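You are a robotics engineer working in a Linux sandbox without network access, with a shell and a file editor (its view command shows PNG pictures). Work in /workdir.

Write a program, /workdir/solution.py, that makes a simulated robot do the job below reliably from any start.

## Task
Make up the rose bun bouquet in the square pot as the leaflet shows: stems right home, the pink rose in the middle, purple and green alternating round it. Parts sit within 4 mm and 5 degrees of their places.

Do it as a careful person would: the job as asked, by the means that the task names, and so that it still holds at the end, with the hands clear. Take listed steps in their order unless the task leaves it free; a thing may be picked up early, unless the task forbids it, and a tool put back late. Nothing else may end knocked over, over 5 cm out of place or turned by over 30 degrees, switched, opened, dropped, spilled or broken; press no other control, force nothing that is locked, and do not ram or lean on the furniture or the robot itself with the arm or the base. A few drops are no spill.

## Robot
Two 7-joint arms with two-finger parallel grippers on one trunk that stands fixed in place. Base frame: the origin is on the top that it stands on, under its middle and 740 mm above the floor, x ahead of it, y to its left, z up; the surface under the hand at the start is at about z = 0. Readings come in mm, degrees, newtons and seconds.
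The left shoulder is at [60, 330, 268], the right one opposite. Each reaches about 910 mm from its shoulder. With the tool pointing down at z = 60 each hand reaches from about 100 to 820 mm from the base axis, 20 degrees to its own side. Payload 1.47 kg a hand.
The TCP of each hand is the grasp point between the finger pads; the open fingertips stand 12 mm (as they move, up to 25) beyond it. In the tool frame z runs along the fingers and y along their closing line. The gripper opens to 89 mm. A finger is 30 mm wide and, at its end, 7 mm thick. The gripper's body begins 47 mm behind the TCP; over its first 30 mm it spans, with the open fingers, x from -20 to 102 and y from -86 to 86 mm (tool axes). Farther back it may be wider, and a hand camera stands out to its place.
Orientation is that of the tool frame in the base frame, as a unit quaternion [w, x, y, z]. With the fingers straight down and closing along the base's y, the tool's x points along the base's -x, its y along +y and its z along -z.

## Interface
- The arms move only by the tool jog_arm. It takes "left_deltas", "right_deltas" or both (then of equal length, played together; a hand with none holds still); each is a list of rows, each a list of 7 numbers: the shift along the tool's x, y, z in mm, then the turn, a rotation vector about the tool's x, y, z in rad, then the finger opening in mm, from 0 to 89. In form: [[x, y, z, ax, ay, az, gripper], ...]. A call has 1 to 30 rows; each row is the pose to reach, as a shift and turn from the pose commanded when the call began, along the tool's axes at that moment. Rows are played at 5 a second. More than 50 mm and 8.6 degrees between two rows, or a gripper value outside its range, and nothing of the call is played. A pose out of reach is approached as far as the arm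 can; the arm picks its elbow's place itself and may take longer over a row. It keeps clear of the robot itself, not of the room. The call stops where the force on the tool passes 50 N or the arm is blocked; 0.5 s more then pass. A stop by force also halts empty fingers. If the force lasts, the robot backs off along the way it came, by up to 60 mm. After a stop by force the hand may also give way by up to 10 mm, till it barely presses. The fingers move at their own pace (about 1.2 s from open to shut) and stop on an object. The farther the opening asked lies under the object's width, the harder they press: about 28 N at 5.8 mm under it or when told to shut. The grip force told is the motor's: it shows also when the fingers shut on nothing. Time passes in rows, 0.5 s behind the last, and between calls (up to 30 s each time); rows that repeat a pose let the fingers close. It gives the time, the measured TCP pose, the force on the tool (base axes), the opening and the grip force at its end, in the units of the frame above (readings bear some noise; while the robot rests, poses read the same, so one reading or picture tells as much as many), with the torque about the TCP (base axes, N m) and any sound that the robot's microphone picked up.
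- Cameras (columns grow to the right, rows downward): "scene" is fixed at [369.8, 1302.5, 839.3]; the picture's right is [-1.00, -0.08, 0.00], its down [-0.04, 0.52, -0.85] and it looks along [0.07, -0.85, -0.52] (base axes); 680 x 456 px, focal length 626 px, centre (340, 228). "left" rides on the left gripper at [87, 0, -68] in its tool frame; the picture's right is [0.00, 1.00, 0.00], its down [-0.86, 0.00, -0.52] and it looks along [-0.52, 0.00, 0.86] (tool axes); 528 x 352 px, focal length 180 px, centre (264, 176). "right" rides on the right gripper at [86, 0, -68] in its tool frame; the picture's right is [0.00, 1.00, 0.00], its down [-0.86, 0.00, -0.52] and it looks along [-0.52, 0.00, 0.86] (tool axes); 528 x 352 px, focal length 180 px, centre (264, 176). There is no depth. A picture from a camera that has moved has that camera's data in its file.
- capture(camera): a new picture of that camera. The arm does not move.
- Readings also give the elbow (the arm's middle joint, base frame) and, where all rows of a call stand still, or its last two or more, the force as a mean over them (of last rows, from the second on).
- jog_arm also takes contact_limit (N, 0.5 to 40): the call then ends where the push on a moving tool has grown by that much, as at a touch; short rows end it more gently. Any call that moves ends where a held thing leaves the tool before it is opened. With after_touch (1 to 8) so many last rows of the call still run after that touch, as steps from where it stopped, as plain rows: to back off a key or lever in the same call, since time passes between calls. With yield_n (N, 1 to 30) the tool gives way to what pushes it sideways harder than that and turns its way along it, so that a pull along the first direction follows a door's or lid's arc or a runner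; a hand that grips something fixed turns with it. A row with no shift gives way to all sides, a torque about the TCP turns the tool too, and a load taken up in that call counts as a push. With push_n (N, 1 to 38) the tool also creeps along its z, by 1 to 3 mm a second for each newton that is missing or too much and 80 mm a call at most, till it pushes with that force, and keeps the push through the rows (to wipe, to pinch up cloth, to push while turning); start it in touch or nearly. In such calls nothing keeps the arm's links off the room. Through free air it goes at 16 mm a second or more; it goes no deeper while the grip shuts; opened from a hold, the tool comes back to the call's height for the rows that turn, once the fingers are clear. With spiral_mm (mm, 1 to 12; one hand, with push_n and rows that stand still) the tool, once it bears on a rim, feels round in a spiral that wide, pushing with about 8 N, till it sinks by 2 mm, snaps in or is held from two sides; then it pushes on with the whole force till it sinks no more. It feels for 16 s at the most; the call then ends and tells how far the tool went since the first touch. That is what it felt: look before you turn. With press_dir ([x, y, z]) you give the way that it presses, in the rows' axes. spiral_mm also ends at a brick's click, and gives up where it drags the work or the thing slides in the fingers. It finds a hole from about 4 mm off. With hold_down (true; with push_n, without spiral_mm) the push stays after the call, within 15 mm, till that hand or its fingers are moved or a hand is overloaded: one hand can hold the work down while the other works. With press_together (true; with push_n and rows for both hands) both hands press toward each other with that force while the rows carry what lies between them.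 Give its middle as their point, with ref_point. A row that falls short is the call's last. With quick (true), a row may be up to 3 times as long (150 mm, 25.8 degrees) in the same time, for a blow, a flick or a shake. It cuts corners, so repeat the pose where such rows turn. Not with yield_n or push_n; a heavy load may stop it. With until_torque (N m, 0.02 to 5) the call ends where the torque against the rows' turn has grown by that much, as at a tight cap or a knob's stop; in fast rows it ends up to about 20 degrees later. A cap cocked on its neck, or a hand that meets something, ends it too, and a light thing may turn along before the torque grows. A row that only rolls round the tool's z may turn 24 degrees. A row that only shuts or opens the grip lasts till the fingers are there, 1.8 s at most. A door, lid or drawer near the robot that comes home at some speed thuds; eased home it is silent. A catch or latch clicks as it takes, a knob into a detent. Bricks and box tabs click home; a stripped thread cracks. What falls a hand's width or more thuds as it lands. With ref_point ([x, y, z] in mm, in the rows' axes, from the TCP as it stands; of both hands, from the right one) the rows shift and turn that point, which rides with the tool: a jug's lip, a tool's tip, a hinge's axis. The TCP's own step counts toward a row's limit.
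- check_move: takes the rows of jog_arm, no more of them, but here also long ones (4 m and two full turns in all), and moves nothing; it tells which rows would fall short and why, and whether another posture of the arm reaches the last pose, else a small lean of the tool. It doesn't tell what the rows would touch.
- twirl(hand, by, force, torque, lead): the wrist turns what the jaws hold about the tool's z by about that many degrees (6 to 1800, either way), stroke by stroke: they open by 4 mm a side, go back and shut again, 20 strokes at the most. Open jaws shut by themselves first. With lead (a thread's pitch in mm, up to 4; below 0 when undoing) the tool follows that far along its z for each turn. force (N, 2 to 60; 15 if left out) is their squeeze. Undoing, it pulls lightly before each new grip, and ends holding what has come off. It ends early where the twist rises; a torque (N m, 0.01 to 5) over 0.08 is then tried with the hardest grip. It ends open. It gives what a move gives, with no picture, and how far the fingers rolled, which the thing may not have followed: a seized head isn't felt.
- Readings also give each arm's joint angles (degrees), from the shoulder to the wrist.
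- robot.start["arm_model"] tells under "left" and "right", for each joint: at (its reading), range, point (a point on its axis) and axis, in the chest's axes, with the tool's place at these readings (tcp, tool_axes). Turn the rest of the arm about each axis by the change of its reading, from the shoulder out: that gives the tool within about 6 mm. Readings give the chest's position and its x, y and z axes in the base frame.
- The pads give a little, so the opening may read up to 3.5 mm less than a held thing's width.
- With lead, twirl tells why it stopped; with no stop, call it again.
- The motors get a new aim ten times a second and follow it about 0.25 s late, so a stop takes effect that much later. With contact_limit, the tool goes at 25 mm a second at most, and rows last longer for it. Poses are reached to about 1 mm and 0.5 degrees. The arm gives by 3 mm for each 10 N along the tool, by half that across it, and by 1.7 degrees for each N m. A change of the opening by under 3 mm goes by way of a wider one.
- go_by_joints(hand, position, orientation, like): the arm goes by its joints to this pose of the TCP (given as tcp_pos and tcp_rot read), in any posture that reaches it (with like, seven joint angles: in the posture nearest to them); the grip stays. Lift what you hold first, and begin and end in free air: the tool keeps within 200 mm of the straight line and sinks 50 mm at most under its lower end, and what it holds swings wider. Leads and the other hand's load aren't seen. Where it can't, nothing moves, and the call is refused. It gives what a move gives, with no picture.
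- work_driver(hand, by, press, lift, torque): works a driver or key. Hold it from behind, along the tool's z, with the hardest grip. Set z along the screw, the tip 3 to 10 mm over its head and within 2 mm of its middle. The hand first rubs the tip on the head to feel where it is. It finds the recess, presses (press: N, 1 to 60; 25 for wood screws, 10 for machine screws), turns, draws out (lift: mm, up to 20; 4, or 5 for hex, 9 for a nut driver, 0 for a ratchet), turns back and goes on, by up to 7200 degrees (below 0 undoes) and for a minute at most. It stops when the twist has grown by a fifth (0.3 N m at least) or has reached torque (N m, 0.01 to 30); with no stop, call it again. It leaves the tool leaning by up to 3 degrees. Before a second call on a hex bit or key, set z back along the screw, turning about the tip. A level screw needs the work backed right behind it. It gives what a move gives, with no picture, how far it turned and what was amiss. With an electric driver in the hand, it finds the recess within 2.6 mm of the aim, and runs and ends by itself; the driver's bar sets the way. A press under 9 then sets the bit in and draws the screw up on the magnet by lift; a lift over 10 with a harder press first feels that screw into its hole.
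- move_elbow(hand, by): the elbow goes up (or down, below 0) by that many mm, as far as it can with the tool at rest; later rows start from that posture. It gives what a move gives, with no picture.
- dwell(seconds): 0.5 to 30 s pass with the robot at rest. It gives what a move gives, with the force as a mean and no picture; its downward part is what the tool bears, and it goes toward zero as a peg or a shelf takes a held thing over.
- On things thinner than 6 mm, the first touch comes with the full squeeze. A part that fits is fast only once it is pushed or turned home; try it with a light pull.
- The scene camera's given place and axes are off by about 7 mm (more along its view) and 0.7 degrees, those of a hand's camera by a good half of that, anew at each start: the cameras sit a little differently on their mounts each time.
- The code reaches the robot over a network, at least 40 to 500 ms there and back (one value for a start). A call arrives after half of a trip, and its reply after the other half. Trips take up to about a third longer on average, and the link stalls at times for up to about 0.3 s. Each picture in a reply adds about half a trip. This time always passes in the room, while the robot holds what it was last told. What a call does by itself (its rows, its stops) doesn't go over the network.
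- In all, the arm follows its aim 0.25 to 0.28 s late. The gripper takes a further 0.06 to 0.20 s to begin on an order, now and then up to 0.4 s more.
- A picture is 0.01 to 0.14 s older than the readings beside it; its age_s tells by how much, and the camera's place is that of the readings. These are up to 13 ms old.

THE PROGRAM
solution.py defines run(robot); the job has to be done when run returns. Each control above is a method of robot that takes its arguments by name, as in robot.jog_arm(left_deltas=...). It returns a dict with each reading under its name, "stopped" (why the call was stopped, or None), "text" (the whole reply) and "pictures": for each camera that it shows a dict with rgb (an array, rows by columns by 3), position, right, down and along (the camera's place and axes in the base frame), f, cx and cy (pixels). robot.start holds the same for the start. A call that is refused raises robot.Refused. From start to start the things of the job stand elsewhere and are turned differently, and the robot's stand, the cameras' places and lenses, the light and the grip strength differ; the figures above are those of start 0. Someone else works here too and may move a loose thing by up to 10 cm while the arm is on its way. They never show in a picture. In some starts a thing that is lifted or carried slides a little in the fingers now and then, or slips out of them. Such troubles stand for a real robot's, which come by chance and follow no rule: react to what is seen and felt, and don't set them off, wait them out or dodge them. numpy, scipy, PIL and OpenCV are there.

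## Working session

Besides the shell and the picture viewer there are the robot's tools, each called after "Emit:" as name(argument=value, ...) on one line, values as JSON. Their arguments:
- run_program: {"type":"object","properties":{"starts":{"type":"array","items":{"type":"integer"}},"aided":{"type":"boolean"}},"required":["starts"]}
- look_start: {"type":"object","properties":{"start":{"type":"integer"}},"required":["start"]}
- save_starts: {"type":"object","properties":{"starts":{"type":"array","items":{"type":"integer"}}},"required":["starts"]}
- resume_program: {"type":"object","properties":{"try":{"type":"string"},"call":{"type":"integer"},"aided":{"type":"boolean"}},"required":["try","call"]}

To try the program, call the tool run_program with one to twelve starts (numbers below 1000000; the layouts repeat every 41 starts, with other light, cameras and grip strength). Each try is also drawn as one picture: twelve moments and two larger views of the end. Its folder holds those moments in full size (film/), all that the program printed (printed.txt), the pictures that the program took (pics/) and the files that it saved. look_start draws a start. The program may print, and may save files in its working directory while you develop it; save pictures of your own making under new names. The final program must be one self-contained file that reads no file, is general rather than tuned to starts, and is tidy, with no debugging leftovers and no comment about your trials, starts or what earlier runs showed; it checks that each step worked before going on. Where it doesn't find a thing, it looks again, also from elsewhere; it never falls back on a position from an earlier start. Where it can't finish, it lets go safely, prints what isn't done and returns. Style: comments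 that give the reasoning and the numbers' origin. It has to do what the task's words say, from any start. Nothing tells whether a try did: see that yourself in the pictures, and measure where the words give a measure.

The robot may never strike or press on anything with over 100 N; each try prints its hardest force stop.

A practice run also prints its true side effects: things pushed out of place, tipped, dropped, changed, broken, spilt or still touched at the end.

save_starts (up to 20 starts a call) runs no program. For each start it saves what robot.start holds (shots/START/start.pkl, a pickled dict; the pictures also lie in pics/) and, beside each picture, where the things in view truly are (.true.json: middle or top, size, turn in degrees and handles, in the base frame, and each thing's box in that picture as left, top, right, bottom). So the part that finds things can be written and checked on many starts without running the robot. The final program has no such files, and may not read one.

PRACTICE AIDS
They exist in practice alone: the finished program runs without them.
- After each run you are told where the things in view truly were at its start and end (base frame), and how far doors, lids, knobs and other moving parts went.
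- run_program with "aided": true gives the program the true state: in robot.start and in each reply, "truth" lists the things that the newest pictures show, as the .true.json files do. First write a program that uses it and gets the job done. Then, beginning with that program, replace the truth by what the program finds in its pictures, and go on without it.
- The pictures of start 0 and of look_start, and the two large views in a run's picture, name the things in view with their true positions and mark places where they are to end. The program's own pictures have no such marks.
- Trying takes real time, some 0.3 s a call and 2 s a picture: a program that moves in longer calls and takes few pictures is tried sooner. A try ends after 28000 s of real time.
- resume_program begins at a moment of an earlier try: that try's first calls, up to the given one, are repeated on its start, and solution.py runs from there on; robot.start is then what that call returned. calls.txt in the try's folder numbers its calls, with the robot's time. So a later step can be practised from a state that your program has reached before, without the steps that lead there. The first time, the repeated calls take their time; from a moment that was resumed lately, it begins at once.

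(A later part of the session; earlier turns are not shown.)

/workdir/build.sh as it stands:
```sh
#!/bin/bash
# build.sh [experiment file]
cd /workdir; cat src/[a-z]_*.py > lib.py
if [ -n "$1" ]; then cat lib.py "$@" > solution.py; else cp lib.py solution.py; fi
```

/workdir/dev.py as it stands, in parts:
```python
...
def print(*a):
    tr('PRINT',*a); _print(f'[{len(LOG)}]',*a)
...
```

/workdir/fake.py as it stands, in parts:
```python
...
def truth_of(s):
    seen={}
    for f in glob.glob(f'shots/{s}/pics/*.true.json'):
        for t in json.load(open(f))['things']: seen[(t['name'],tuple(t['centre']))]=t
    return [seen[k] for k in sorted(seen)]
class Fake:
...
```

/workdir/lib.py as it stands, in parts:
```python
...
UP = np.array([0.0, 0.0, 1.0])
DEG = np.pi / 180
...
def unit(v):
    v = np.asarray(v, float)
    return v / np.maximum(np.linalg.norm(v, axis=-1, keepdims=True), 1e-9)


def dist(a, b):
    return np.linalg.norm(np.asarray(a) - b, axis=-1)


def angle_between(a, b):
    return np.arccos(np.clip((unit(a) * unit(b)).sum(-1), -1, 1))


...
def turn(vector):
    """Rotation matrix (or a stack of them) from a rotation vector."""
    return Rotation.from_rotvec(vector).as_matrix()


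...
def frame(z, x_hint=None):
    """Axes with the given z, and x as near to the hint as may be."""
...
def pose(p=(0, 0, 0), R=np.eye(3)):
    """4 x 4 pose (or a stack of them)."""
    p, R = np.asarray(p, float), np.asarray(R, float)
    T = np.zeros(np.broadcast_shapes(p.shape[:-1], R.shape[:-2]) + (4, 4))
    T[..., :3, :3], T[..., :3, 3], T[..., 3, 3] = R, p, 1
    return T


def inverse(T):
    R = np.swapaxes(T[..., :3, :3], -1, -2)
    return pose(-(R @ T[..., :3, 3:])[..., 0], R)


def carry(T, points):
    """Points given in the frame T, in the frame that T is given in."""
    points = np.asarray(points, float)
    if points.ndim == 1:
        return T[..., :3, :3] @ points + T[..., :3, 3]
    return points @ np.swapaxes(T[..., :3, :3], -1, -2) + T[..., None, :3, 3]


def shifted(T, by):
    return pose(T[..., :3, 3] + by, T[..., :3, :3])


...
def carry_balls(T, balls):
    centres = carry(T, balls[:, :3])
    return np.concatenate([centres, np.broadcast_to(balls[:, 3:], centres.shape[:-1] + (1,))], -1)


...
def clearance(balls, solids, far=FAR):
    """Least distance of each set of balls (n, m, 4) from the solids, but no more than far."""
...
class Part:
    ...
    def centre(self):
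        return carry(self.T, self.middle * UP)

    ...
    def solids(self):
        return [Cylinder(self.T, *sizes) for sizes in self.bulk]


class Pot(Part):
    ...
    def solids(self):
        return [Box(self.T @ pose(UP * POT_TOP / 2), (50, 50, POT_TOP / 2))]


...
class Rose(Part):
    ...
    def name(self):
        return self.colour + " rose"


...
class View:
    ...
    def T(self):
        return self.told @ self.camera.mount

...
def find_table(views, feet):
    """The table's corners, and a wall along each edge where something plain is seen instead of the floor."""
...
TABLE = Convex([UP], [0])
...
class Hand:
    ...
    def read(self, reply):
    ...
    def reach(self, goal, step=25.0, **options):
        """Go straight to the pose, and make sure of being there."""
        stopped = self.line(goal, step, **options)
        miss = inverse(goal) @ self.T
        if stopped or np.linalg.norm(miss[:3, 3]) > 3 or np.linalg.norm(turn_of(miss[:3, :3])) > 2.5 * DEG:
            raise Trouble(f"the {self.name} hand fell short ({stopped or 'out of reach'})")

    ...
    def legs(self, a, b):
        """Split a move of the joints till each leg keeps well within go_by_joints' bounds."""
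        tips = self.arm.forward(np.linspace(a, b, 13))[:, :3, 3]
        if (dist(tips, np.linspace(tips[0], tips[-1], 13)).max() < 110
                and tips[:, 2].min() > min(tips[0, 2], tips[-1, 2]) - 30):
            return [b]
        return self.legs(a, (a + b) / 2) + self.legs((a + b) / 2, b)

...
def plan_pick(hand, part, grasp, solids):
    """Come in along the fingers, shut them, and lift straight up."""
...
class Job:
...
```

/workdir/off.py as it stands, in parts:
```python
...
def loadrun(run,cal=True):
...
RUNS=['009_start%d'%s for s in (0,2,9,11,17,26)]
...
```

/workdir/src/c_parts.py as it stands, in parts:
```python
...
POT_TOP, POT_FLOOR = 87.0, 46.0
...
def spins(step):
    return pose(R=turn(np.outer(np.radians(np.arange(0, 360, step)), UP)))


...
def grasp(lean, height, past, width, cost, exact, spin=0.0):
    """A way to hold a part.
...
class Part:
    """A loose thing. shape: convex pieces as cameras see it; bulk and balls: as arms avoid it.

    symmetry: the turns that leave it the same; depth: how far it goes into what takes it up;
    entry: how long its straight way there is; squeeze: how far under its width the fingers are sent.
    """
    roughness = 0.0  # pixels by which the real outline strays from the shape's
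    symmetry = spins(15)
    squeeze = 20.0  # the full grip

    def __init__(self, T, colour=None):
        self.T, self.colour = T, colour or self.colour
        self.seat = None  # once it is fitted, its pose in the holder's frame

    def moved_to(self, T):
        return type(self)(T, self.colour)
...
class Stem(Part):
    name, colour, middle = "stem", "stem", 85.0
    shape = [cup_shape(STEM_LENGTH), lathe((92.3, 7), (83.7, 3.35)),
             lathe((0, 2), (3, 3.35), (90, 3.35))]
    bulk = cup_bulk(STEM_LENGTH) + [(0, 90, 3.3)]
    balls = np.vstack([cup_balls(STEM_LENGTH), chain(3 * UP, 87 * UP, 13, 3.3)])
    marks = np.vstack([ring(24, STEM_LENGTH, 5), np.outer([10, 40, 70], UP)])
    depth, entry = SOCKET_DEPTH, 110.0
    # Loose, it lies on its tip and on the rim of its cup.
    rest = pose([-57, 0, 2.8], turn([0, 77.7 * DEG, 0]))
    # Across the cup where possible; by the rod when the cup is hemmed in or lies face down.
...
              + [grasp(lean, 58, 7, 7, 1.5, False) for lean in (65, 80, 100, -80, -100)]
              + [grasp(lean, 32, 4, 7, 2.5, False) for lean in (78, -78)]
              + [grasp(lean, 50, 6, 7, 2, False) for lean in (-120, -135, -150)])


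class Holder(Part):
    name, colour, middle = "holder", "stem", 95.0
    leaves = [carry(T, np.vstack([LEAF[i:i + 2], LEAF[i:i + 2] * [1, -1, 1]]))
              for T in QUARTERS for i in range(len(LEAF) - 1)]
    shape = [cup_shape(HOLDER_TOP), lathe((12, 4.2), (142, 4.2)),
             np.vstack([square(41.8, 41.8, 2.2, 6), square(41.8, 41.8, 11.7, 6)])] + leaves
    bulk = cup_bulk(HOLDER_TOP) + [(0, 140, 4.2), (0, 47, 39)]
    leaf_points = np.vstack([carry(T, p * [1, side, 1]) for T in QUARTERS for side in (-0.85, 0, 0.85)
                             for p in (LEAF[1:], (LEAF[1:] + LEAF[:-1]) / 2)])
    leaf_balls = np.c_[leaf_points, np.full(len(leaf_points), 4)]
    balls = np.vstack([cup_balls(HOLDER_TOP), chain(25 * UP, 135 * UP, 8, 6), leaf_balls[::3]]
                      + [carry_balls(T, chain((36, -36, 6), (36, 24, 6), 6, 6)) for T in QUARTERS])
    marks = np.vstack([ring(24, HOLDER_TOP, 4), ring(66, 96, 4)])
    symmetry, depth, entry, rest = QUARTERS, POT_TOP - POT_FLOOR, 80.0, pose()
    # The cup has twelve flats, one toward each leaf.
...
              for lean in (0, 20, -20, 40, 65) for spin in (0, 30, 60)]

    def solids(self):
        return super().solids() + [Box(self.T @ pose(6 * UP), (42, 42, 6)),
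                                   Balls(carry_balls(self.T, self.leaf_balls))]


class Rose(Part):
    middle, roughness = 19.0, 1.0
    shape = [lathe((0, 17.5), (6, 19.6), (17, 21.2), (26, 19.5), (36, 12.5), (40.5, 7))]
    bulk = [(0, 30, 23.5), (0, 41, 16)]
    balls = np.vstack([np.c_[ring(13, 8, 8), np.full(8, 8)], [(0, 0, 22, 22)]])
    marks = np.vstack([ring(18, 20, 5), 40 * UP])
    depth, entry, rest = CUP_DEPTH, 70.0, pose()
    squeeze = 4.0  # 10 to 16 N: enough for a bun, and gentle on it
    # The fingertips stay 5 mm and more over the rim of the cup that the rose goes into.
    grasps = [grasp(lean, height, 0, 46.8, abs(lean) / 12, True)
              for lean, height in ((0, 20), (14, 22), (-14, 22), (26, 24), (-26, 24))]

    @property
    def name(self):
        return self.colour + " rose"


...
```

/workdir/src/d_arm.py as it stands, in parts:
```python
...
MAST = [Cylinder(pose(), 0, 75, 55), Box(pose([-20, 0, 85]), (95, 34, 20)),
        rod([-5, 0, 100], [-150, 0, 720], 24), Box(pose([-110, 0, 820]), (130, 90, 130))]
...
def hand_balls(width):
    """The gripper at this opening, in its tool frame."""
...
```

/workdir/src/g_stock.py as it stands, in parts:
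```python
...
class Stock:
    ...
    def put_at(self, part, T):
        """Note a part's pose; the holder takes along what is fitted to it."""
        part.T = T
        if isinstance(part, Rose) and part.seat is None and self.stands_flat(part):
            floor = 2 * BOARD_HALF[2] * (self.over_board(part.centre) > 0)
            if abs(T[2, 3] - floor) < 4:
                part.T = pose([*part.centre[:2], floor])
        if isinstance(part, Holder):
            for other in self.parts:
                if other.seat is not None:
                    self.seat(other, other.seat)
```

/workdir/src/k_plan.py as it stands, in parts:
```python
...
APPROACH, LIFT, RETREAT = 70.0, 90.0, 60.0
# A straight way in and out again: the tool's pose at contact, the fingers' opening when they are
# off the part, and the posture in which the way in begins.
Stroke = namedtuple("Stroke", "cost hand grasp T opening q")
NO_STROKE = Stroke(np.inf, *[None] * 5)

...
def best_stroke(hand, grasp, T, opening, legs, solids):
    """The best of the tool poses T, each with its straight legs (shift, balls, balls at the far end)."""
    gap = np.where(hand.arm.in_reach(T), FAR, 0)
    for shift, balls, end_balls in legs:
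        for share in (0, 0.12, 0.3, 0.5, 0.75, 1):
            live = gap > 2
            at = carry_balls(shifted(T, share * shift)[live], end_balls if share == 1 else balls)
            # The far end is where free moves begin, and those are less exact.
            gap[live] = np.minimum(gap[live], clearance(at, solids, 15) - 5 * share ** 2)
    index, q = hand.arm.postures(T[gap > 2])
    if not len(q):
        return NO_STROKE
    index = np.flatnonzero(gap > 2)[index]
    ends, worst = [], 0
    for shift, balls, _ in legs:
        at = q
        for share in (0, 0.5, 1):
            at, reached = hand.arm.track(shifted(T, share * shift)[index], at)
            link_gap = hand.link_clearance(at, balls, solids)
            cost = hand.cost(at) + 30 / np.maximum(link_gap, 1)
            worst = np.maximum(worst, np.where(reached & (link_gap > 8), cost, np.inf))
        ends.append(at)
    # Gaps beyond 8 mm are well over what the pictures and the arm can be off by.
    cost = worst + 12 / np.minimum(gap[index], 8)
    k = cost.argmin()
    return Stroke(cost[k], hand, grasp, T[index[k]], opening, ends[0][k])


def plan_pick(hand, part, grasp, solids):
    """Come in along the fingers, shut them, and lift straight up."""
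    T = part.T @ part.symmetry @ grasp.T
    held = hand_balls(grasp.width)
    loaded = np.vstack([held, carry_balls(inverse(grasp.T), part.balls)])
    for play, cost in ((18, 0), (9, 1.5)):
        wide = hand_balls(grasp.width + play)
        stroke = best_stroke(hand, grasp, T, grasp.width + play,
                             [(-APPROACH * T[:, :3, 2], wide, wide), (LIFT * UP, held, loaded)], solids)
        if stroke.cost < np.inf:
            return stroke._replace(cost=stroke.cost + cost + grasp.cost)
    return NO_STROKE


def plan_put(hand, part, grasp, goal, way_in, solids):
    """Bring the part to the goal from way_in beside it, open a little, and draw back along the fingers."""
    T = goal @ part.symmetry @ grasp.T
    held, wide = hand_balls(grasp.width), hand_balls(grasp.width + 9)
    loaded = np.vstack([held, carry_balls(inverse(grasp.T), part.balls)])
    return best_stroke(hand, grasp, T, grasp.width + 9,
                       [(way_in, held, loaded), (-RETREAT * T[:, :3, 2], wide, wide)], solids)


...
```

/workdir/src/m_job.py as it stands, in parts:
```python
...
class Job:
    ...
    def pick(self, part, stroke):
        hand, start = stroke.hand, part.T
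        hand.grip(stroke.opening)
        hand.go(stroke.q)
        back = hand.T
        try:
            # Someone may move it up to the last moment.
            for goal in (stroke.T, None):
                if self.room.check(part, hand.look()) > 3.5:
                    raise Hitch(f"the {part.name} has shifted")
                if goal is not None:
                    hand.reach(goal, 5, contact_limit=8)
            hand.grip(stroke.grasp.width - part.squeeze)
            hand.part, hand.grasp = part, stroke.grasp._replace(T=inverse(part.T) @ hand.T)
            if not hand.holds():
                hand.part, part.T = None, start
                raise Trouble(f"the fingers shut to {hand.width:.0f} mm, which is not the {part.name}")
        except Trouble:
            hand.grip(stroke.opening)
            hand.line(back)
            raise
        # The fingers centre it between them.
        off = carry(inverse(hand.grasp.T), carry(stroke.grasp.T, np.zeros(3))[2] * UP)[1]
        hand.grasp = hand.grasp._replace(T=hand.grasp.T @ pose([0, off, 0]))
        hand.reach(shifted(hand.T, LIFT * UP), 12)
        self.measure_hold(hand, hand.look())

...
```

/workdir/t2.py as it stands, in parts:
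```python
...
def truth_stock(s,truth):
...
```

```bash
cd /workdir; cat > t7.py <<'E'
from t2 import *
for s,c in ((0,(809,156)),(6,(893,232)),(13,(859,206)),(16,(850,534)),(21,(804,264)),(23,(823,97)),(29,(846,390)),(9,(280,353)),(19,(489,80)),(3,(90,0))):
    F=Fake(s); job=Job(F); room=job.room; room.stock,room.walls=truth_stock(s,F.start['truth']); st=room.stock
    p=min(st.parts,key=lambda p:dist(p.centre[:2],c)); h=room.hands[0]; out=unit((p.centre-h.arm.foot)*[1,1,0])
    st.parts=[x for x in st.parts if x is p or x.name=='pot']
    print(s,'dist',round(dist(p.centre[:2],h.arm.foot[:2])),'axis vs outward',round(np.degrees(angle_between(out,p.T[:3,2]))),'gaps rack/leaflet/wall',[round(clearance(carry_balls(p.T,p.balls)[None],[x],200)[0]) for x in [st.fixtures[2],st.fixtures[0]]+room.walls])
    for nm,S in (('all',room.solids(p)),('nowall',[TABLE]+MAST+st.solids(p)),('table',[TABLE])):
        r=[(round(np.degrees(np.arctan2(-g.T[2,0],-g.T[2,2]))),g.width,hh.name[0],round(plan_pick(hh,p,g,S).cost,1)) for hh in room.hands for g in p.grasps]
        print('   ',nm,sorted([x for x in r if x[3]<99],key=lambda x:x[3])[:4])
E
python3 t7.py
```

```text
0 dist 769 axis vs outward 39 gaps rack/leaflet/wall [63, 200, 6]
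    all []
    nowall [(-100, 53, 'l', np.float64(3.6)), (100, 53, 'l', np.float64(3.7)), (-120, 53, 'l', np.float64(4.6)), (-100, 7, 'l', np.float64(6.6))]
    table [(-100, 53, 'l', np.float64(3.6)), (100, 53, 'l', np.float64(3.7)), (-120, 53, 'l', np.float64(4.6)), (-100, 7, 'l', np.float64(6.6))]
6 dist 838 axis vs outward 76 gaps rack/leaflet/wall [200, 200, 91]
    all []
    nowall []
    table []
13 dist 808 axis vs outward 59 gaps rack/leaflet/wall [148, 196, 73]
    all []
    nowall []
    table []
16 dist 816 axis vs outward 84 gaps rack/leaflet/wall [200, 200, 200]
    all []
    nowall []
    table []
21 dist 747 axis vs outward 141 gaps rack/leaflet/wall [16, 200, 200]
    all []
    nowall []
    table [(35, 53, 'l', np.float64(2.8)), (45, 53, 'l', np.float64(2.9)), (-60, 53, 'l', np.float64(2.9)), (25, 53, 'l', np.float64(3.1))]
23 dist 798 axis vs outward 106 gaps rack/leaflet/wall [167, 200, 32]
    all []
    nowall [(-60, 53, 'l', np.float64(7.5)), (58, 53, 'l', np.float64(8.4))]
    table [(15, 53, 'r', np.float64(3.3)), (25, 53, 'r', np.float64(3.4)), (35, 53, 'r', np.float64(5.5)), (-60, 53, 'l', np.float64(7.5))]
29 dist 788 axis vs outward 88 gaps rack/leaflet/wall [200, 200, 200]
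    all []
    nowall []
    table []
9 dist 221 axis vs outward 146 gaps rack/leaflet/wall [0, 35, 200]
    all [(-80, 7, 'r', np.float64(5.8)), (-78, 7, 'r', np.float64(6.4)), (78, 7, 'r', np.float64(7.6)), (80, 7, 'l', np.float64(7.9))]
    nowall [(-80, 7, 'r', np.float64(5.8)), (-80, 7, 'l', np.float64(6.3)), (-78, 7, 'r', np.float64(6.4)), (-78, 7, 'l', np.float64(6.7))]
    table [(100, 53, 'l', np.float64(3.3)), (78, 53, 'r', np.float64(3.3)), (-78, 53, 'r', np.float64(3.3)), (-100, 53, 'l', np.float64(3.5))]
19 dist 497 axis vs outward 37 gaps rack/leaflet/wall [37, 65, 200]
    all []
    nowall []
    table [(35, 53, 'r', np.float64(2.6)), (25, 53, 'r', np.float64(2.7)), (45, 53, 'r', np.float64(2.7)), (45, 53, 'l', np.float64(2.9))]
3 dist 331 axis vs outward 90 gaps rack/leaflet/wall [200, 200, 200]
    all []
    nowall []
    table [(0, 46.8, 'r', np.float64(2.3)), (0, 46.8, 'l', np.float64(2.4)), (-14, 46.8, 'r', np.float64(3.5)), (14, 46.8, 'l', np.float64(3.6))]
```

```bash
cd /workdir; python3 - <<'E'
s=open('src/c_parts.py').read()
i=s.index("              + [grasp(lean, 58, 7, 7"); j=s.index("class Holder")
s=s[:i]+'''              + [grasp(lean, height, past, 7, cost, False) for lean in (62, 78, 98, -62, -78, -98)
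                 for height, past, cost in ((55, 7, 1.5), (66, 4, 2), (30, 4, 2.5)) if height < 60 or abs(lean) > 70]
              + [grasp(lean, 50, 5, 7, 2, False) for lean in (-115, -135, -150)])


'''+s[j:]
s=s.replace("symmetry = spins(15)","symmetry = spins(10)")
s=s.replace('''    grasps = [grasp(lean, height, 0, 46.8, abs(lean) / 12, True)
              for lean, height in ((0, 20), (14, 22), (-14, 22), (26, 24), (-26, 24))]''','''    grasps = ([grasp(lean, 20 + abs(lean) / 6.5, 0, 46.8, abs(lean) / 12, True) for lean in (0, 14, -14, 26, -26)]
              + [grasp(lean, 22, 5, 46.8, 3, False) for lean in (42, -42, 58)])''')
open('src/c_parts.py','w').write(s)
s=open('src/k_plan.py').read()
s=s.replace('''# off the part, and the posture in which the way in begins.
Stroke = namedtuple("Stroke", "cost hand grasp T opening q")
NO_STROKE = Stroke(np.inf, *[None] * 5)''','''# off the part, the posture in which the way in begins, and the shift that leads out.
Stroke = namedtuple("Stroke", "cost hand grasp T opening q way_out")
NO_STROKE = Stroke(np.inf, *[None] * 6)''')
s=s.replace('''(shift, balls, balls at the far end)."""''','''(shift, balls, balls in its far half)."""''')
s=s.replace("end_balls if share == 1 else balls)","far_balls if share >= 0.5 else balls)").replace("for shift, balls, end_balls in legs","for shift, balls, far_balls in legs")
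s=s.replace("for share in (0, 0.12, 0.3, 0.5, 0.75, 1):","for share in (0, 0.12, 0.3, 0.5, 0.75, 1):")
s=s.replace("opening, ends[0][k])","opening, ends[0][k],\n                  np.broadcast_to(legs[1][0], (len(T), 3))[index[k]])")
i=s.index("def plan_pick"); j=s.index("def plan_put")
s=s[:i]+'''def plan_pick(hand, part, grasp, solids):
    """Come in along the fingers, shut them, and lift: straight up, or from under something, back as well."""
    T = part.T @ part.symmetry @ grasp.T
    back = -T[:, :3, 2]
    held = hand_balls(grasp.width)
    loaded = np.vstack([held, carry_balls(inverse(grasp.T), part.balls)])
    ways = [(18, UP, 0), (9, UP, 1.5)]
    if not (isinstance(part, Stem) and part.tilt < 20 * DEG):  # that one may stand in a hole
        ways.append((9, back, 2))
    for play, way_out, cost in ways:
        wide = hand_balls(grasp.width + play)
        stroke = best_stroke(hand, grasp, T, grasp.width + play,
                             [(APPROACH * back, wide, wide), (LIFT * way_out, held, loaded)], solids)
        if stroke.hand:
            return stroke._replace(cost=stroke.cost + cost + grasp.cost)
    return NO_STROKE


'''+s[j:]
s=s.replace('''    return best_stroke(hand, grasp, T, grasp.width + 9,
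                       [(way_in, held, loaded), (-RETREAT * T[:, :3, 2], wide, wide)], solids)''','''    legs = [(way_in, held, held), (-RETREAT * T[:, :3, 2], wide, wide)]
    return best_stroke(hand, grasp, T, grasp.width + 9, legs, solids)''').replace('''    held, wide = hand_balls(grasp.width), hand_balls(grasp.width + 9)
    loaded = np.vstack([held, carry_balls(inverse(grasp.T), part.balls)])
''','''    held, wide = hand_balls(grasp.width), hand_balls(grasp.width + 9)
''')
open('src/k_plan.py','w').write(s)
s=open('src/m_job.py').read()
s=s.replace("hand.reach(shifted(hand.T, LIFT * UP), 12)","hand.reach(shifted(hand.T, stroke.way_out), 12)")
open('src/m_job.py','w').write(s)
s=open('src/g_stock.py').read()
s=s.replace('''        part.T = T
        if isinstance(part, Rose)''','''        part.T = T
        if isinstance(part, Stem):
            part.T = pose(T[:3, 3], frame(T[:3, 2]))
        if isinstance(part, (Pot, Holder)) and part.tilt < 2 * DEG:
            floor = POT_FLOOR * (T[2, 3] > POT_FLOOR / 2)
            if abs(T[2, 3] - floor) < 2:
                part.T = pose([*part.centre[:2], floor], frame(UP, T[:3, 0]))
        if isinstance(part, Rose)''')
open('src/g_stock.py','w').write(s)
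E
./build.sh; cat > t8.py <<'E'
from fake import *
for r in RUNS:
    s=int(r.split('start')[1]); V=loadrun(r); corners,w=find_table(V,feet)
    t=[t for t in truth_of(s) if t['name']=='leaflet']
    if t: T=pose(np.array(t[0]['centre'])*[1,1,0],turn(UP*t[0]['yaw']*DEG)); print(s,carry(inverse(T),corners)[:,:2].round().tolist(),len(w))
E
python3 t8.py; python3 t7.py | grep -v '   table'
```

```text
0 [[389.0, -775.0], [513.0, 110.0], [-977.0, 319.0], [-1101.0, -566.0]] 2
9 [[-1055.0, 148.0], [-977.0, -748.0], [511.0, -618.0], [433.0, 278.0]] 2
11 [[-963.0, -795.0], [535.0, -754.0], [510.0, 139.0], [-988.0, 98.0]] 2
17 [[-956.0, -866.0], [521.0, -685.0], [412.0, 205.0], [-1065.0, 23.0]] 2
26 [[450.0, -795.0], [544.0, 96.0], [-944.0, 252.0], [-1037.0, -639.0]] 2
0 dist 769 axis vs outward 39 gaps rack/leaflet/wall [63, 200, 6]
    all [(98, 7, 'l', np.float64(6.6)), (78, 7, 'l', np.float64(9.3)), (98, 7, 'l', np.float64(9.3)), (78, 7, 'l', np.float64(10.3))]
    nowall [(-100, 53, 'l', np.float64(3.6)), (100, 53, 'l', np.float64(3.7)), (-98, 7, 'l', np.float64(4.5)), (-120, 53, 'l', np.float64(4.6))]
6 dist 838 axis vs outward 76 gaps rack/leaflet/wall [200, 200, 91]
    all [(78, 7, 'l', np.float64(7.5)), (-78, 7, 'l', np.float64(7.6))]
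    nowall [(78, 7, 'l', np.float64(7.5)), (-78, 7, 'l', np.float64(7.6))]
13 dist 808 axis vs outward 59 gaps rack/leaflet/wall [148, 196, 73]
    all [(-98, 7, 'l', np.float64(6.5)), (98, 7, 'l', np.float64(6.6)), (-78, 7, 'l', np.float64(6.7)), (78, 7, 'l', np.float64(7.1))]
    nowall [(-98, 7, 'l', np.float64(6.5)), (98, 7, 'l', np.float64(6.6)), (-78, 7, 'l', np.float64(6.7)), (78, 7, 'l', np.float64(7.1))]
16 dist 816 axis vs outward 84 gaps rack/leaflet/wall [200, 200, 200]
    all [(78, 7, 'l', np.float64(6.8)), (-78, 7, 'l', np.float64(6.8))]
    nowall [(78, 7, 'l', np.float64(6.8)), (-78, 7, 'l', np.float64(6.8))]
21 dist 747 axis vs outward 141 gaps rack/leaflet/wall [16, 200, 200]
    all [(78, 7, 'l', np.float64(6.4)), (-62, 7, 'l', np.float64(6.6)), (-78, 7, 'l', np.float64(6.6)), (62, 7, 'l', np.float64(6.7))]
    nowall [(78, 7, 'l', np.float64(6.4)), (-62, 7, 'l', np.float64(6.6)), (-78, 7, 'l', np.float64(6.6)), (62, 7, 'l', np.float64(6.7))]
23 dist 798 axis vs outward 106 gaps rack/leaflet/wall [167, 200, 32]
    all [(-78, 7, 'l', np.float64(6.2)), (78, 7, 'l', np.float64(6.3)), (78, 53, 'l', np.float64(6.5)), (-78, 53, 'l', np.float64(6.5))]
    nowall [(-78, 53, 'l', np.float64(5.0)), (78, 53, 'l', np.float64(5.1)), (-78, 7, 'l', np.float64(6.2)), (78, 7, 'l', np.float64(6.3))]
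29 dist 788 axis vs outward 88 gaps rack/leaflet/wall [200, 200, 200]
    all [(78, 53, 'l', np.float64(4.8)), (-78, 53, 'l', np.float64(4.9)), (78, 7, 'l', np.float64(4.9)), (-78, 7, 'l', np.float64(5.0))]
    nowall [(78, 53, 'l', np.float64(4.8)), (-78, 53, 'l', np.float64(4.9)), (78, 7, 'l', np.float64(4.9)), (-78, 7, 'l', np.float64(5.0))]
9 dist 221 axis vs outward 146 gaps rack/leaflet/wall [0, 35, 200]
    all [(-78, 7, 'r', np.float64(5.5)), (78, 7, 'r', np.float64(5.7)), (-78, 7, 'r', np.float64(6.6)), (-78, 7, 'r', np.float64(7.5))]
    nowall [(-78, 7, 'r', np.float64(5.5)), (78, 7, 'r', np.float64(5.7)), (-78, 7, 'l', np.float64(5.8)), (78, 7, 'l', np.float64(6.0))]
19 dist 497 axis vs outward 37 gaps rack/leaflet/wall [37, 65, 200]
    all [(-78, 53, 'l', np.float64(6.5)), (78, 53, 'r', np.float64(6.8)), (-78, 53, 'r', np.float64(6.9)), (-78, 7, 'l', np.float64(8.0))]
    nowall [(-78, 53, 'l', np.float64(6.5)), (78, 53, 'r', np.float64(6.8)), (-78, 53, 'r', np.float64(6.9)), (-78, 7, 'l', np.float64(8.0))]
3 dist 331 axis vs outward 90 gaps rack/leaflet/wall [200, 200, 200]
    all [(-26, 46.8, 'r', np.float64(6.5)), (26, 46.8, 'l', np.float64(6.6)), (26, 46.8, 'r', np.float64(6.6)), (-26, 46.8, 'l', np.float64(6.7))]
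    nowall [(-26, 46.8, 'r', np.float64(6.5)), (26, 46.8, 'l', np.float64(6.6)), (26, 46.8, 'r', np.float64(6.6)), (-26, 46.8, 'l', np.float64(6.7))]
```

```bash
cd /workdir && ls && wc -l src/*.py && cat build.sh && cat src/a_head.py src/b_solids.py src/c_parts.py
```

```text
build.sh
caltest.py
crop.py
dev.py
devbase.py
dump.py
explib.py
fake.py
lay.py
lib.py
mont.py
mount26.pkl
off.py
ortho.py
pics
pics.py
replay.py
rp.py
runs
shots
solution.py
src
start0
t1.py
t2.py
t3.py
t4.py
t5.py
t6.py
t7.py
t8.py
v
x1.py
x2.py
x3.py
x4.py
x5.py
  119 src/a_head.py
   93 src/b_solids.py
  168 src/c_parts.py
  153 src/d_arm.py
  297 src/e_view.py
  209 src/f_find.py
  168 src/g_stock.py
  213 src/h_hand.py
  160 src/j_room.py
  133 src/k_plan.py
  192 src/m_job.py
 1905 total
#!/bin/bash
# build.sh [experiment file]
cd /workdir; cat src/[a-z]_*.py > lib.py
if [ -n "$1" ]; then cat lib.py "$@" > solution.py; else cp lib.py solution.py; fi
"""Make up the rose bun bouquet: holder into the pot, four stems, four roses, the pink rose.

Lengths are in mm, angles in radians, places in the base frame unless a comment says otherwise.
"""
from collections import namedtuple
from contextlib import suppress
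from itertools import islice

import cv2
import numpy as np
from scipy import ndimage
from scipy.optimize import least_squares
from scipy.sparse.csgraph import connected_components, dijkstra
from scipy.spatial import cKDTree
from scipy.spatial.transform import Rotation

HANDS = ("left", "right")
UP = np.array([0.0, 0.0, 1.0])
DEG = np.pi / 180


class Trouble(Exception):
    """A step did not work out, and things may no longer be where they were: look round anew."""


class Hitch(Trouble):
    """A step did not work out, but all is still where it is thought to be: try it another way."""


# ------------------------------------------------------------------ geometry

def unit(v):
    v = np.asarray(v, float)
    return v / np.maximum(np.linalg.norm(v, axis=-1, keepdims=True), 1e-9)


def dist(a, b):
    return np.linalg.norm(np.asarray(a) - b, axis=-1)


def angle_between(a, b):
    return np.arccos(np.clip((unit(a) * unit(b)).sum(-1), -1, 1))


def heading(angle):
    angle = np.asarray(angle, float)
    return np.stack([np.cos(angle), np.sin(angle), 0 * angle], -1)


def turn(vector):
    """Rotation matrix (or a stack of them) from a rotation vector."""
    return Rotation.from_rotvec(vector).as_matrix()


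def turn_of(R):
    return Rotation.from_matrix(R).as_rotvec()


def frame(z, x_hint=None):
    """Axes with the given z, and x as near to the hint as may be."""
    z = unit(z)
    if x_hint is None:
        x_hint = np.where(np.abs(z[..., 2:]) > 0.9, [1.0, 0, 0], UP)
    x = unit(x_hint - z * (z * x_hint).sum(-1, keepdims=True))
    z = np.broadcast_to(z, x.shape)
    return np.stack([x, np.cross(z, x), z], -1)


def pose(p=(0, 0, 0), R=np.eye(3)):
    """4 x 4 pose (or a stack of them)."""
    p, R = np.asarray(p, float), np.asarray(R, float)
    T = np.zeros(np.broadcast_shapes(p.shape[:-1], R.shape[:-2]) + (4, 4))
    T[..., :3, :3], T[..., :3, 3], T[..., 3, 3] = R, p, 1
    return T


def inverse(T):
    R = np.swapaxes(T[..., :3, :3], -1, -2)
    return pose(-(R @ T[..., :3, 3:])[..., 0], R)


def carry(T, points):
    """Points given in the frame T, in the frame that T is given in."""
    points = np.asarray(points, float)
    if points.ndim == 1:
        return T[..., :3, :3] @ points + T[..., :3, 3]
    return points @ np.swapaxes(T[..., :3, :3], -1, -2) + T[..., None, :3, 3]


def shifted(T, by):
    return pose(T[..., :3, 3] + by, T[..., :3, :3])


def ring(radius, z, n=48):
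    return heading(np.arange(n) * 2 * np.pi / n) * radius + z * UP


def lathe(*profile):
    """Points on a convex body of revolution, from (z, radius) pairs."""
    return np.vstack([ring(r, z, 48 if r > 6 else 16) for z, r in profile])


def square(half_x, half_y, z, corner=0.0):
    """Points round a rectangle with rounded corners."""
    arc = heading(np.linspace(0, np.pi / 2, 5))[:, :2] * corner + [half_x - corner, half_y - corner]
    xy = np.vstack([arc * s for s in ((1, 1), (-1, 1), (-1, -1), (1, -1))])
    return np.c_[xy, np.full(len(xy), z)]


def chain(a, b, n, radius):
    """n balls (x, y, z, radius) from a to b."""
    return np.c_[np.linspace(a, b, n), np.full(n, radius)]


def carry_balls(T, balls):
    centres = carry(T, balls[:, :3])
    return np.concatenate([centres, np.broadcast_to(balls[:, 3:], centres.shape[:-1] + (1,))], -1)


# ------------------------------------------------------------------ obstacles
# The robot and what it holds are sets of balls; an obstacle tells its distance from points.

FAR = 40.0  # clearances beyond this are all as good as each other


class Box:
    def __init__(self, T, half):
        self.T, self.half = T, np.asarray(half, float)
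        reach = np.abs(T[:3, :3]) @ self.half
        self.low, self.high = T[:3, 3] - reach, T[:3, 3] + reach

    def excess(self, local):
        return np.abs(local) - self.half

    def distance(self, points):
        d = self.excess((points - self.T[:3, 3]) @ self.T[:3, :3])
        return np.linalg.norm(np.maximum(d, 0), axis=1) + np.minimum(d.max(1), 0)


class Cylinder(Box):
    """Round the z axis of T, from z0 to z1."""

    def __init__(self, T, z0, z1, radius):
        super().__init__(T @ pose(UP * (z0 + z1) / 2), (radius, radius, (z1 - z0) / 2))

    def excess(self, local):
        return np.c_[np.hypot(local[:, 0], local[:, 1]), np.abs(local[:, 2])] - self.half[1:]


class Convex:
    """What lies behind all the planes (normal, offset); one plane makes a half space."""

    def __init__(self, normals, offsets, corners=None):
        self.normals, self.offsets = np.array(normals, float), np.array(offsets, float)
        self.low = np.full(3, -1e5) if corners is None else corners.min(0)
        self.high = np.full(3, 1e5) if corners is None else corners.max(0)

    def distance(self, points):
        return (points @ self.normals.T - self.offsets).max(1)


class Balls:
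    def __init__(self, balls):
        self.centres, self.radii = balls[:, :3], balls[:, 3]
        self.low = (self.centres - balls[:, 3:]).min(0)
        self.high = (self.centres + balls[:, 3:]).max(0)
        self.tree = cKDTree(self.centres) if np.ptp(self.radii) == 0 else None

    def distance(self, points):
        if self.tree is not None:
            return self.tree.query(points)[0] - self.radii[0]
        squares = ((points ** 2).sum(1)[:, None] - 2 * points @ self.centres.T
                   + (self.centres ** 2).sum(1))
        return (np.sqrt(np.maximum(squares, 0)) - self.radii).min(1)


class Blanket(Convex):
    """Everything under a height, but for a well round each arm's foot."""

    def __init__(self, height, feet):
        super().__init__([UP], [height])
        self.feet = feet

    def distance(self, points):
        well = 240 - dist(points[:, None, :2], self.feet[:, :2]).min(1)
        return np.maximum(super().distance(points), np.minimum(well, points[:, 2] - 170))


def rod(a, b, radius):
    a = np.array(a, float)
    return Cylinder(pose(a, frame(b - a)), 0, dist(a, b), radius)


def clearance(balls, solids, far=FAR):
    """Least distance of each set of balls (n, m, 4) from the solids, but no more than far."""
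    least = np.full(balls.shape[:2], float(far))
    if balls.size:
        centres, radii = balls[..., :3], balls[..., 3]
        low = (centres - balls[..., 3:]).min(0) - far
        high = (centres + balls[..., 3:]).max(0) + far
        for solid in solids:
            near = np.flatnonzero(((low < solid.high) & (high > solid.low)).all(1))
            if len(near):
                d = solid.distance(centres[:, near].reshape(-1, 3)).reshape(len(balls), -1)
                least[:, near] = np.minimum(least[:, near], d - radii[:, near])
    return least.min(1, initial=far)


def gaps_at(points, solids, far=FAR):
    return clearance(np.c_[points, np.zeros(len(points))][:, None], solids, far)


# ------------------------------------------------------------------ the parts
# Sizes are measured by fitting outlines to calibrated pictures. Each part's frame has its origin
# in the middle of its lower end and z along its axis.

QUARTERS = pose(R=turn(np.outer(np.radians([0, 90, 180, 270]), UP)))
POT_TOP, POT_FLOOR = 87.0, 46.0
RACK_HALF, BOARD_HALF, LEAFLET_HALF = (160, 35, 20), (115, 85, 4), (210, 96.5, 132.5)
STEM_LENGTH, HOLDER_TOP, CUP_DEPTH = 115.0, 162.5, 13.0

# The sockets' mouths: they lean out toward the corners of the holder's plate.
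SOCKET_TILT, SOCKET_DEPTH = 22.5 * DEG, 31.0
SOCKETS = (QUARTERS @ pose(R=turn(45 * DEG * UP)) @ pose([31.1, 0, 43.8], turn([0, SOCKET_TILT, 0])))
STEM_SEATS = SOCKETS @ pose(-SOCKET_DEPTH * UP)
IN_CUP, ON_TOP = pose((STEM_LENGTH - CUP_DEPTH) * UP), pose((HOLDER_TOP - CUP_DEPTH) * UP)
IN_POT = pose(POT_FLOOR * UP)

# A leaf's middle line and half width, as (radius, half width, z); one grows toward each side.
LEAF = np.array([(12, 1, 10), (21.5, 6, 47.8), (29.2, 10.7, 65.6), (41.7, 16.6, 85),
                 (53.1, 16.9, 92.8), (65.9, 10.9, 95.2), (76.5, 2, 92.2)])


def cup_shape(rim):
    return lathe((rim, 26.3), (rim - 13.3, 25), (rim - 22.7, 7))


def cup_bulk(rim):
    """Cylinders (z0, z1, radius) round a cup; the fingers measure it as 54.6 mm across."""
    return [(rim - 14, rim, 27.3), (rim - 19, rim, 20), (rim - 27, rim, 10)]


def cup_balls(rim):
    return np.vstack([np.c_[ring(21, rim - 6.5, 16), np.full(16, 7)], [(0, 0, rim - 12, 14)]])


def spins(step):
    return pose(R=turn(np.outer(np.radians(np.arange(0, 360, step)), UP)))


def finger_tip(width):
    """How far the tips stand beyond the TCP: the fingers swing on links 55 mm long."""
    return np.sqrt(55 ** 2 - (width / 2 - 9) ** 2) - 30.0


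# T: the tool's pose in the part's frame; exact: whether the camera then sees the part's lower end
# and what it goes into, as is needed to fit it. The other grasps only serve to lay a part out anew.
Grasp = namedtuple("Grasp", "T width cost exact")


def grasp(lean, height, past, width, cost, exact, spin=0.0):
    """A way to hold a part.

    The tool leans from the part's axis by so many degrees (above 0: with its camera toward the
    part's lower end), aims at the axis at that height, and its fingertips reach so far past it.
    """
    R = turn(spin * DEG * UP) @ turn([0, lean * DEG, 0]) @ np.diag([1.0, -1, -1])
    return Grasp(pose(height * UP + (past - finger_tip(width)) * R[:, 2], R), width, cost, exact)


class Part:
    """A loose thing. shape: convex pieces as cameras see it; bulk and balls: as arms avoid it.

    symmetry: the turns that leave it the same; depth: how far it goes into what takes it up;
    entry: how long its straight way there is; squeeze: how far under its width the fingers are sent.
    """
    roughness = 0.0  # pixels by which the real outline strays from the shape's
    symmetry = spins(10)
    squeeze = 20.0  # the full grip

    def __init__(self, T, colour=None):
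        self.T, self.colour = T, colour or self.colour
        self.seat = None  # once it is fitted, its pose in the holder's frame

    def moved_to(self, T):
        return type(self)(T, self.colour)

    @property
    def centre(self):
        return carry(self.T, self.middle * UP)

    @property
    def tilt(self):
        return angle_between(self.T[:3, 2], UP)

    def pieces(self):
        return [carry(self.T, piece) for piece in self.shape]

    def solids(self):
        return [Cylinder(self.T, *sizes) for sizes in self.bulk]


class Pot(Part):
    name, colour, middle = "pot", "white", 50.0
    shape = [np.vstack([square(44.2, 44.2, 0, 7.5), square(50.1, 50.1, 86, 7.5)])]
    balls = np.array([(0, 0, 44, 44.0)])
    marks = np.vstack([ring(60, POT_TOP, 8), ring(50, 0, 4)])

    def solids(self):
        return [Box(self.T @ pose(UP * POT_TOP / 2), (50, 50, POT_TOP / 2))]


class Stem(Part):
    name, colour, middle = "stem", "stem", 85.0
    shape = [cup_shape(STEM_LENGTH), lathe((92.3, 7), (83.7, 3.35)),
             lathe((0, 2), (3, 3.35), (90, 3.35))]
    bulk = cup_bulk(STEM_LENGTH) + [(0, 90, 3.3)]
    balls = np.vstack([cup_balls(STEM_LENGTH), chain(3 * UP, 87 * UP, 13, 3.3)])
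    marks = np.vstack([ring(24, STEM_LENGTH, 5), np.outer([10, 40, 70], UP)])
    depth, entry = SOCKET_DEPTH, 110.0
    # Loose, it lies on its tip and on the rim of its cup.
    rest = pose([-57, 0, 2.8], turn([0, 77.7 * DEG, 0]))
    # Across the cup where possible; by the rod when the cup is hemmed in or lies face down.
    grasps = ([grasp(lean, 108.5, 11, 53, abs(lean - 30) / 40, True) for lean in (0, 15, 25, 35, 45, 58)]
              + [grasp(lean, 108.5, 11, 53, 0.5, False) for lean in (78, 100, -60, -78, -100, -120)]
              + [grasp(lean, height, past, 7, cost, False) for lean in (62, 78, 98, -62, -78, -98)
                 for height, past, cost in ((55, 7, 1.5), (66, 4, 2), (30, 4, 2.5)) if height < 60 or abs(lean) > 70]
              + [grasp(lean, 50, 5, 7, 2, False) for lean in (-115, -135, -150)])


class Holder(Part):
    name, colour, middle = "holder", "stem", 95.0
    leaves = [carry(T, np.vstack([LEAF[i:i + 2], LEAF[i:i + 2] * [1, -1, 1]]))
              for T in QUARTERS for i in range(len(LEAF) - 1)]
    shape = [cup_shape(HOLDER_TOP), lathe((12, 4.2), (142, 4.2)),
             np.vstack([square(41.8, 41.8, 2.2, 6), square(41.8, 41.8, 11.7, 6)])] + leaves
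    bulk = cup_bulk(HOLDER_TOP) + [(0, 140, 4.2), (0, 47, 39)]
    leaf_points = np.vstack([carry(T, p * [1, side, 1]) for T in QUARTERS for side in (-0.85, 0, 0.85)
                             for p in (LEAF[1:], (LEAF[1:] + LEAF[:-1]) / 2)])
    leaf_balls = np.c_[leaf_points, np.full(len(leaf_points), 4)]
    balls = np.vstack([cup_balls(HOLDER_TOP), chain(25 * UP, 135 * UP, 8, 6), leaf_balls[::3]]
                      + [carry_balls(T, chain((36, -36, 6), (36, 24, 6), 6, 6)) for T in QUARTERS])
    marks = np.vstack([ring(24, HOLDER_TOP, 4), ring(66, 96, 4)])
    symmetry, depth, entry, rest = QUARTERS, POT_TOP - POT_FLOOR, 80.0, pose()
    # The cup has twelve flats, one toward each leaf.
    grasps = [grasp(lean, HOLDER_TOP - 6.5, 11, 53, abs(lean) / 10, abs(lean) < 45, spin)
              for lean in (0, 20, -20, 40, 65) for spin in (0, 30, 60)]

    def solids(self):
        return super().solids() + [Box(self.T @ pose(6 * UP), (42, 42, 6)),
                                   Balls(carry_balls(self.T, self.leaf_balls))]


class Rose(Part):
    middle, roughness = 19.0, 1.0
    shape = [lathe((0, 17.5), (6, 19.6), (17, 21.2), (26, 19.5), (36, 12.5), (40.5, 7))]
    bulk = [(0, 30, 23.5), (0, 41, 16)]
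    balls = np.vstack([np.c_[ring(13, 8, 8), np.full(8, 8)], [(0, 0, 22, 22)]])
    marks = np.vstack([ring(18, 20, 5), 40 * UP])
    depth, entry, rest = CUP_DEPTH, 70.0, pose()
    squeeze = 4.0  # 10 to 16 N: enough for a bun, and gentle on it
    # The fingertips stay 5 mm and more over the rim of the cup that the rose goes into.
    grasps = ([grasp(lean, 20 + abs(lean) / 6.5, 0, 46.8, abs(lean) / 12, True) for lean in (0, 14, -14, 26, -26)]
              + [grasp(lean, 22, 5, 46.8, 3, False) for lean in (42, -42, 58)])

    @property
    def name(self):
        return self.colour + " rose"


def leaflet_solid(T, margin):
    """An A3 card that leans back by 27 degrees on its foot; it faces the frame's -y."""
    half_x, half_y, top = np.multiply(LEAFLET_HALF, (1, 1, 2))
    face = np.array([0, -np.cos(27 * DEG), np.sin(27 * DEG)])
    normals = np.array([face, (1, 0, 0), (-1, 0, 0), (0, 1, 0), (0, -1, 0), UP]) @ T[:3, :3].T
    offsets = np.array([-half_y * face[1], half_x + 12, half_x + 12, half_y, half_y, top]) + margin
    box = Box(T @ pose(UP * top / 2), np.add(LEAFLET_HALF, margin + 12))
    return Convex(normals, offsets + normals @ T[:3, 3], np.array([box.low, box.high]))
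```

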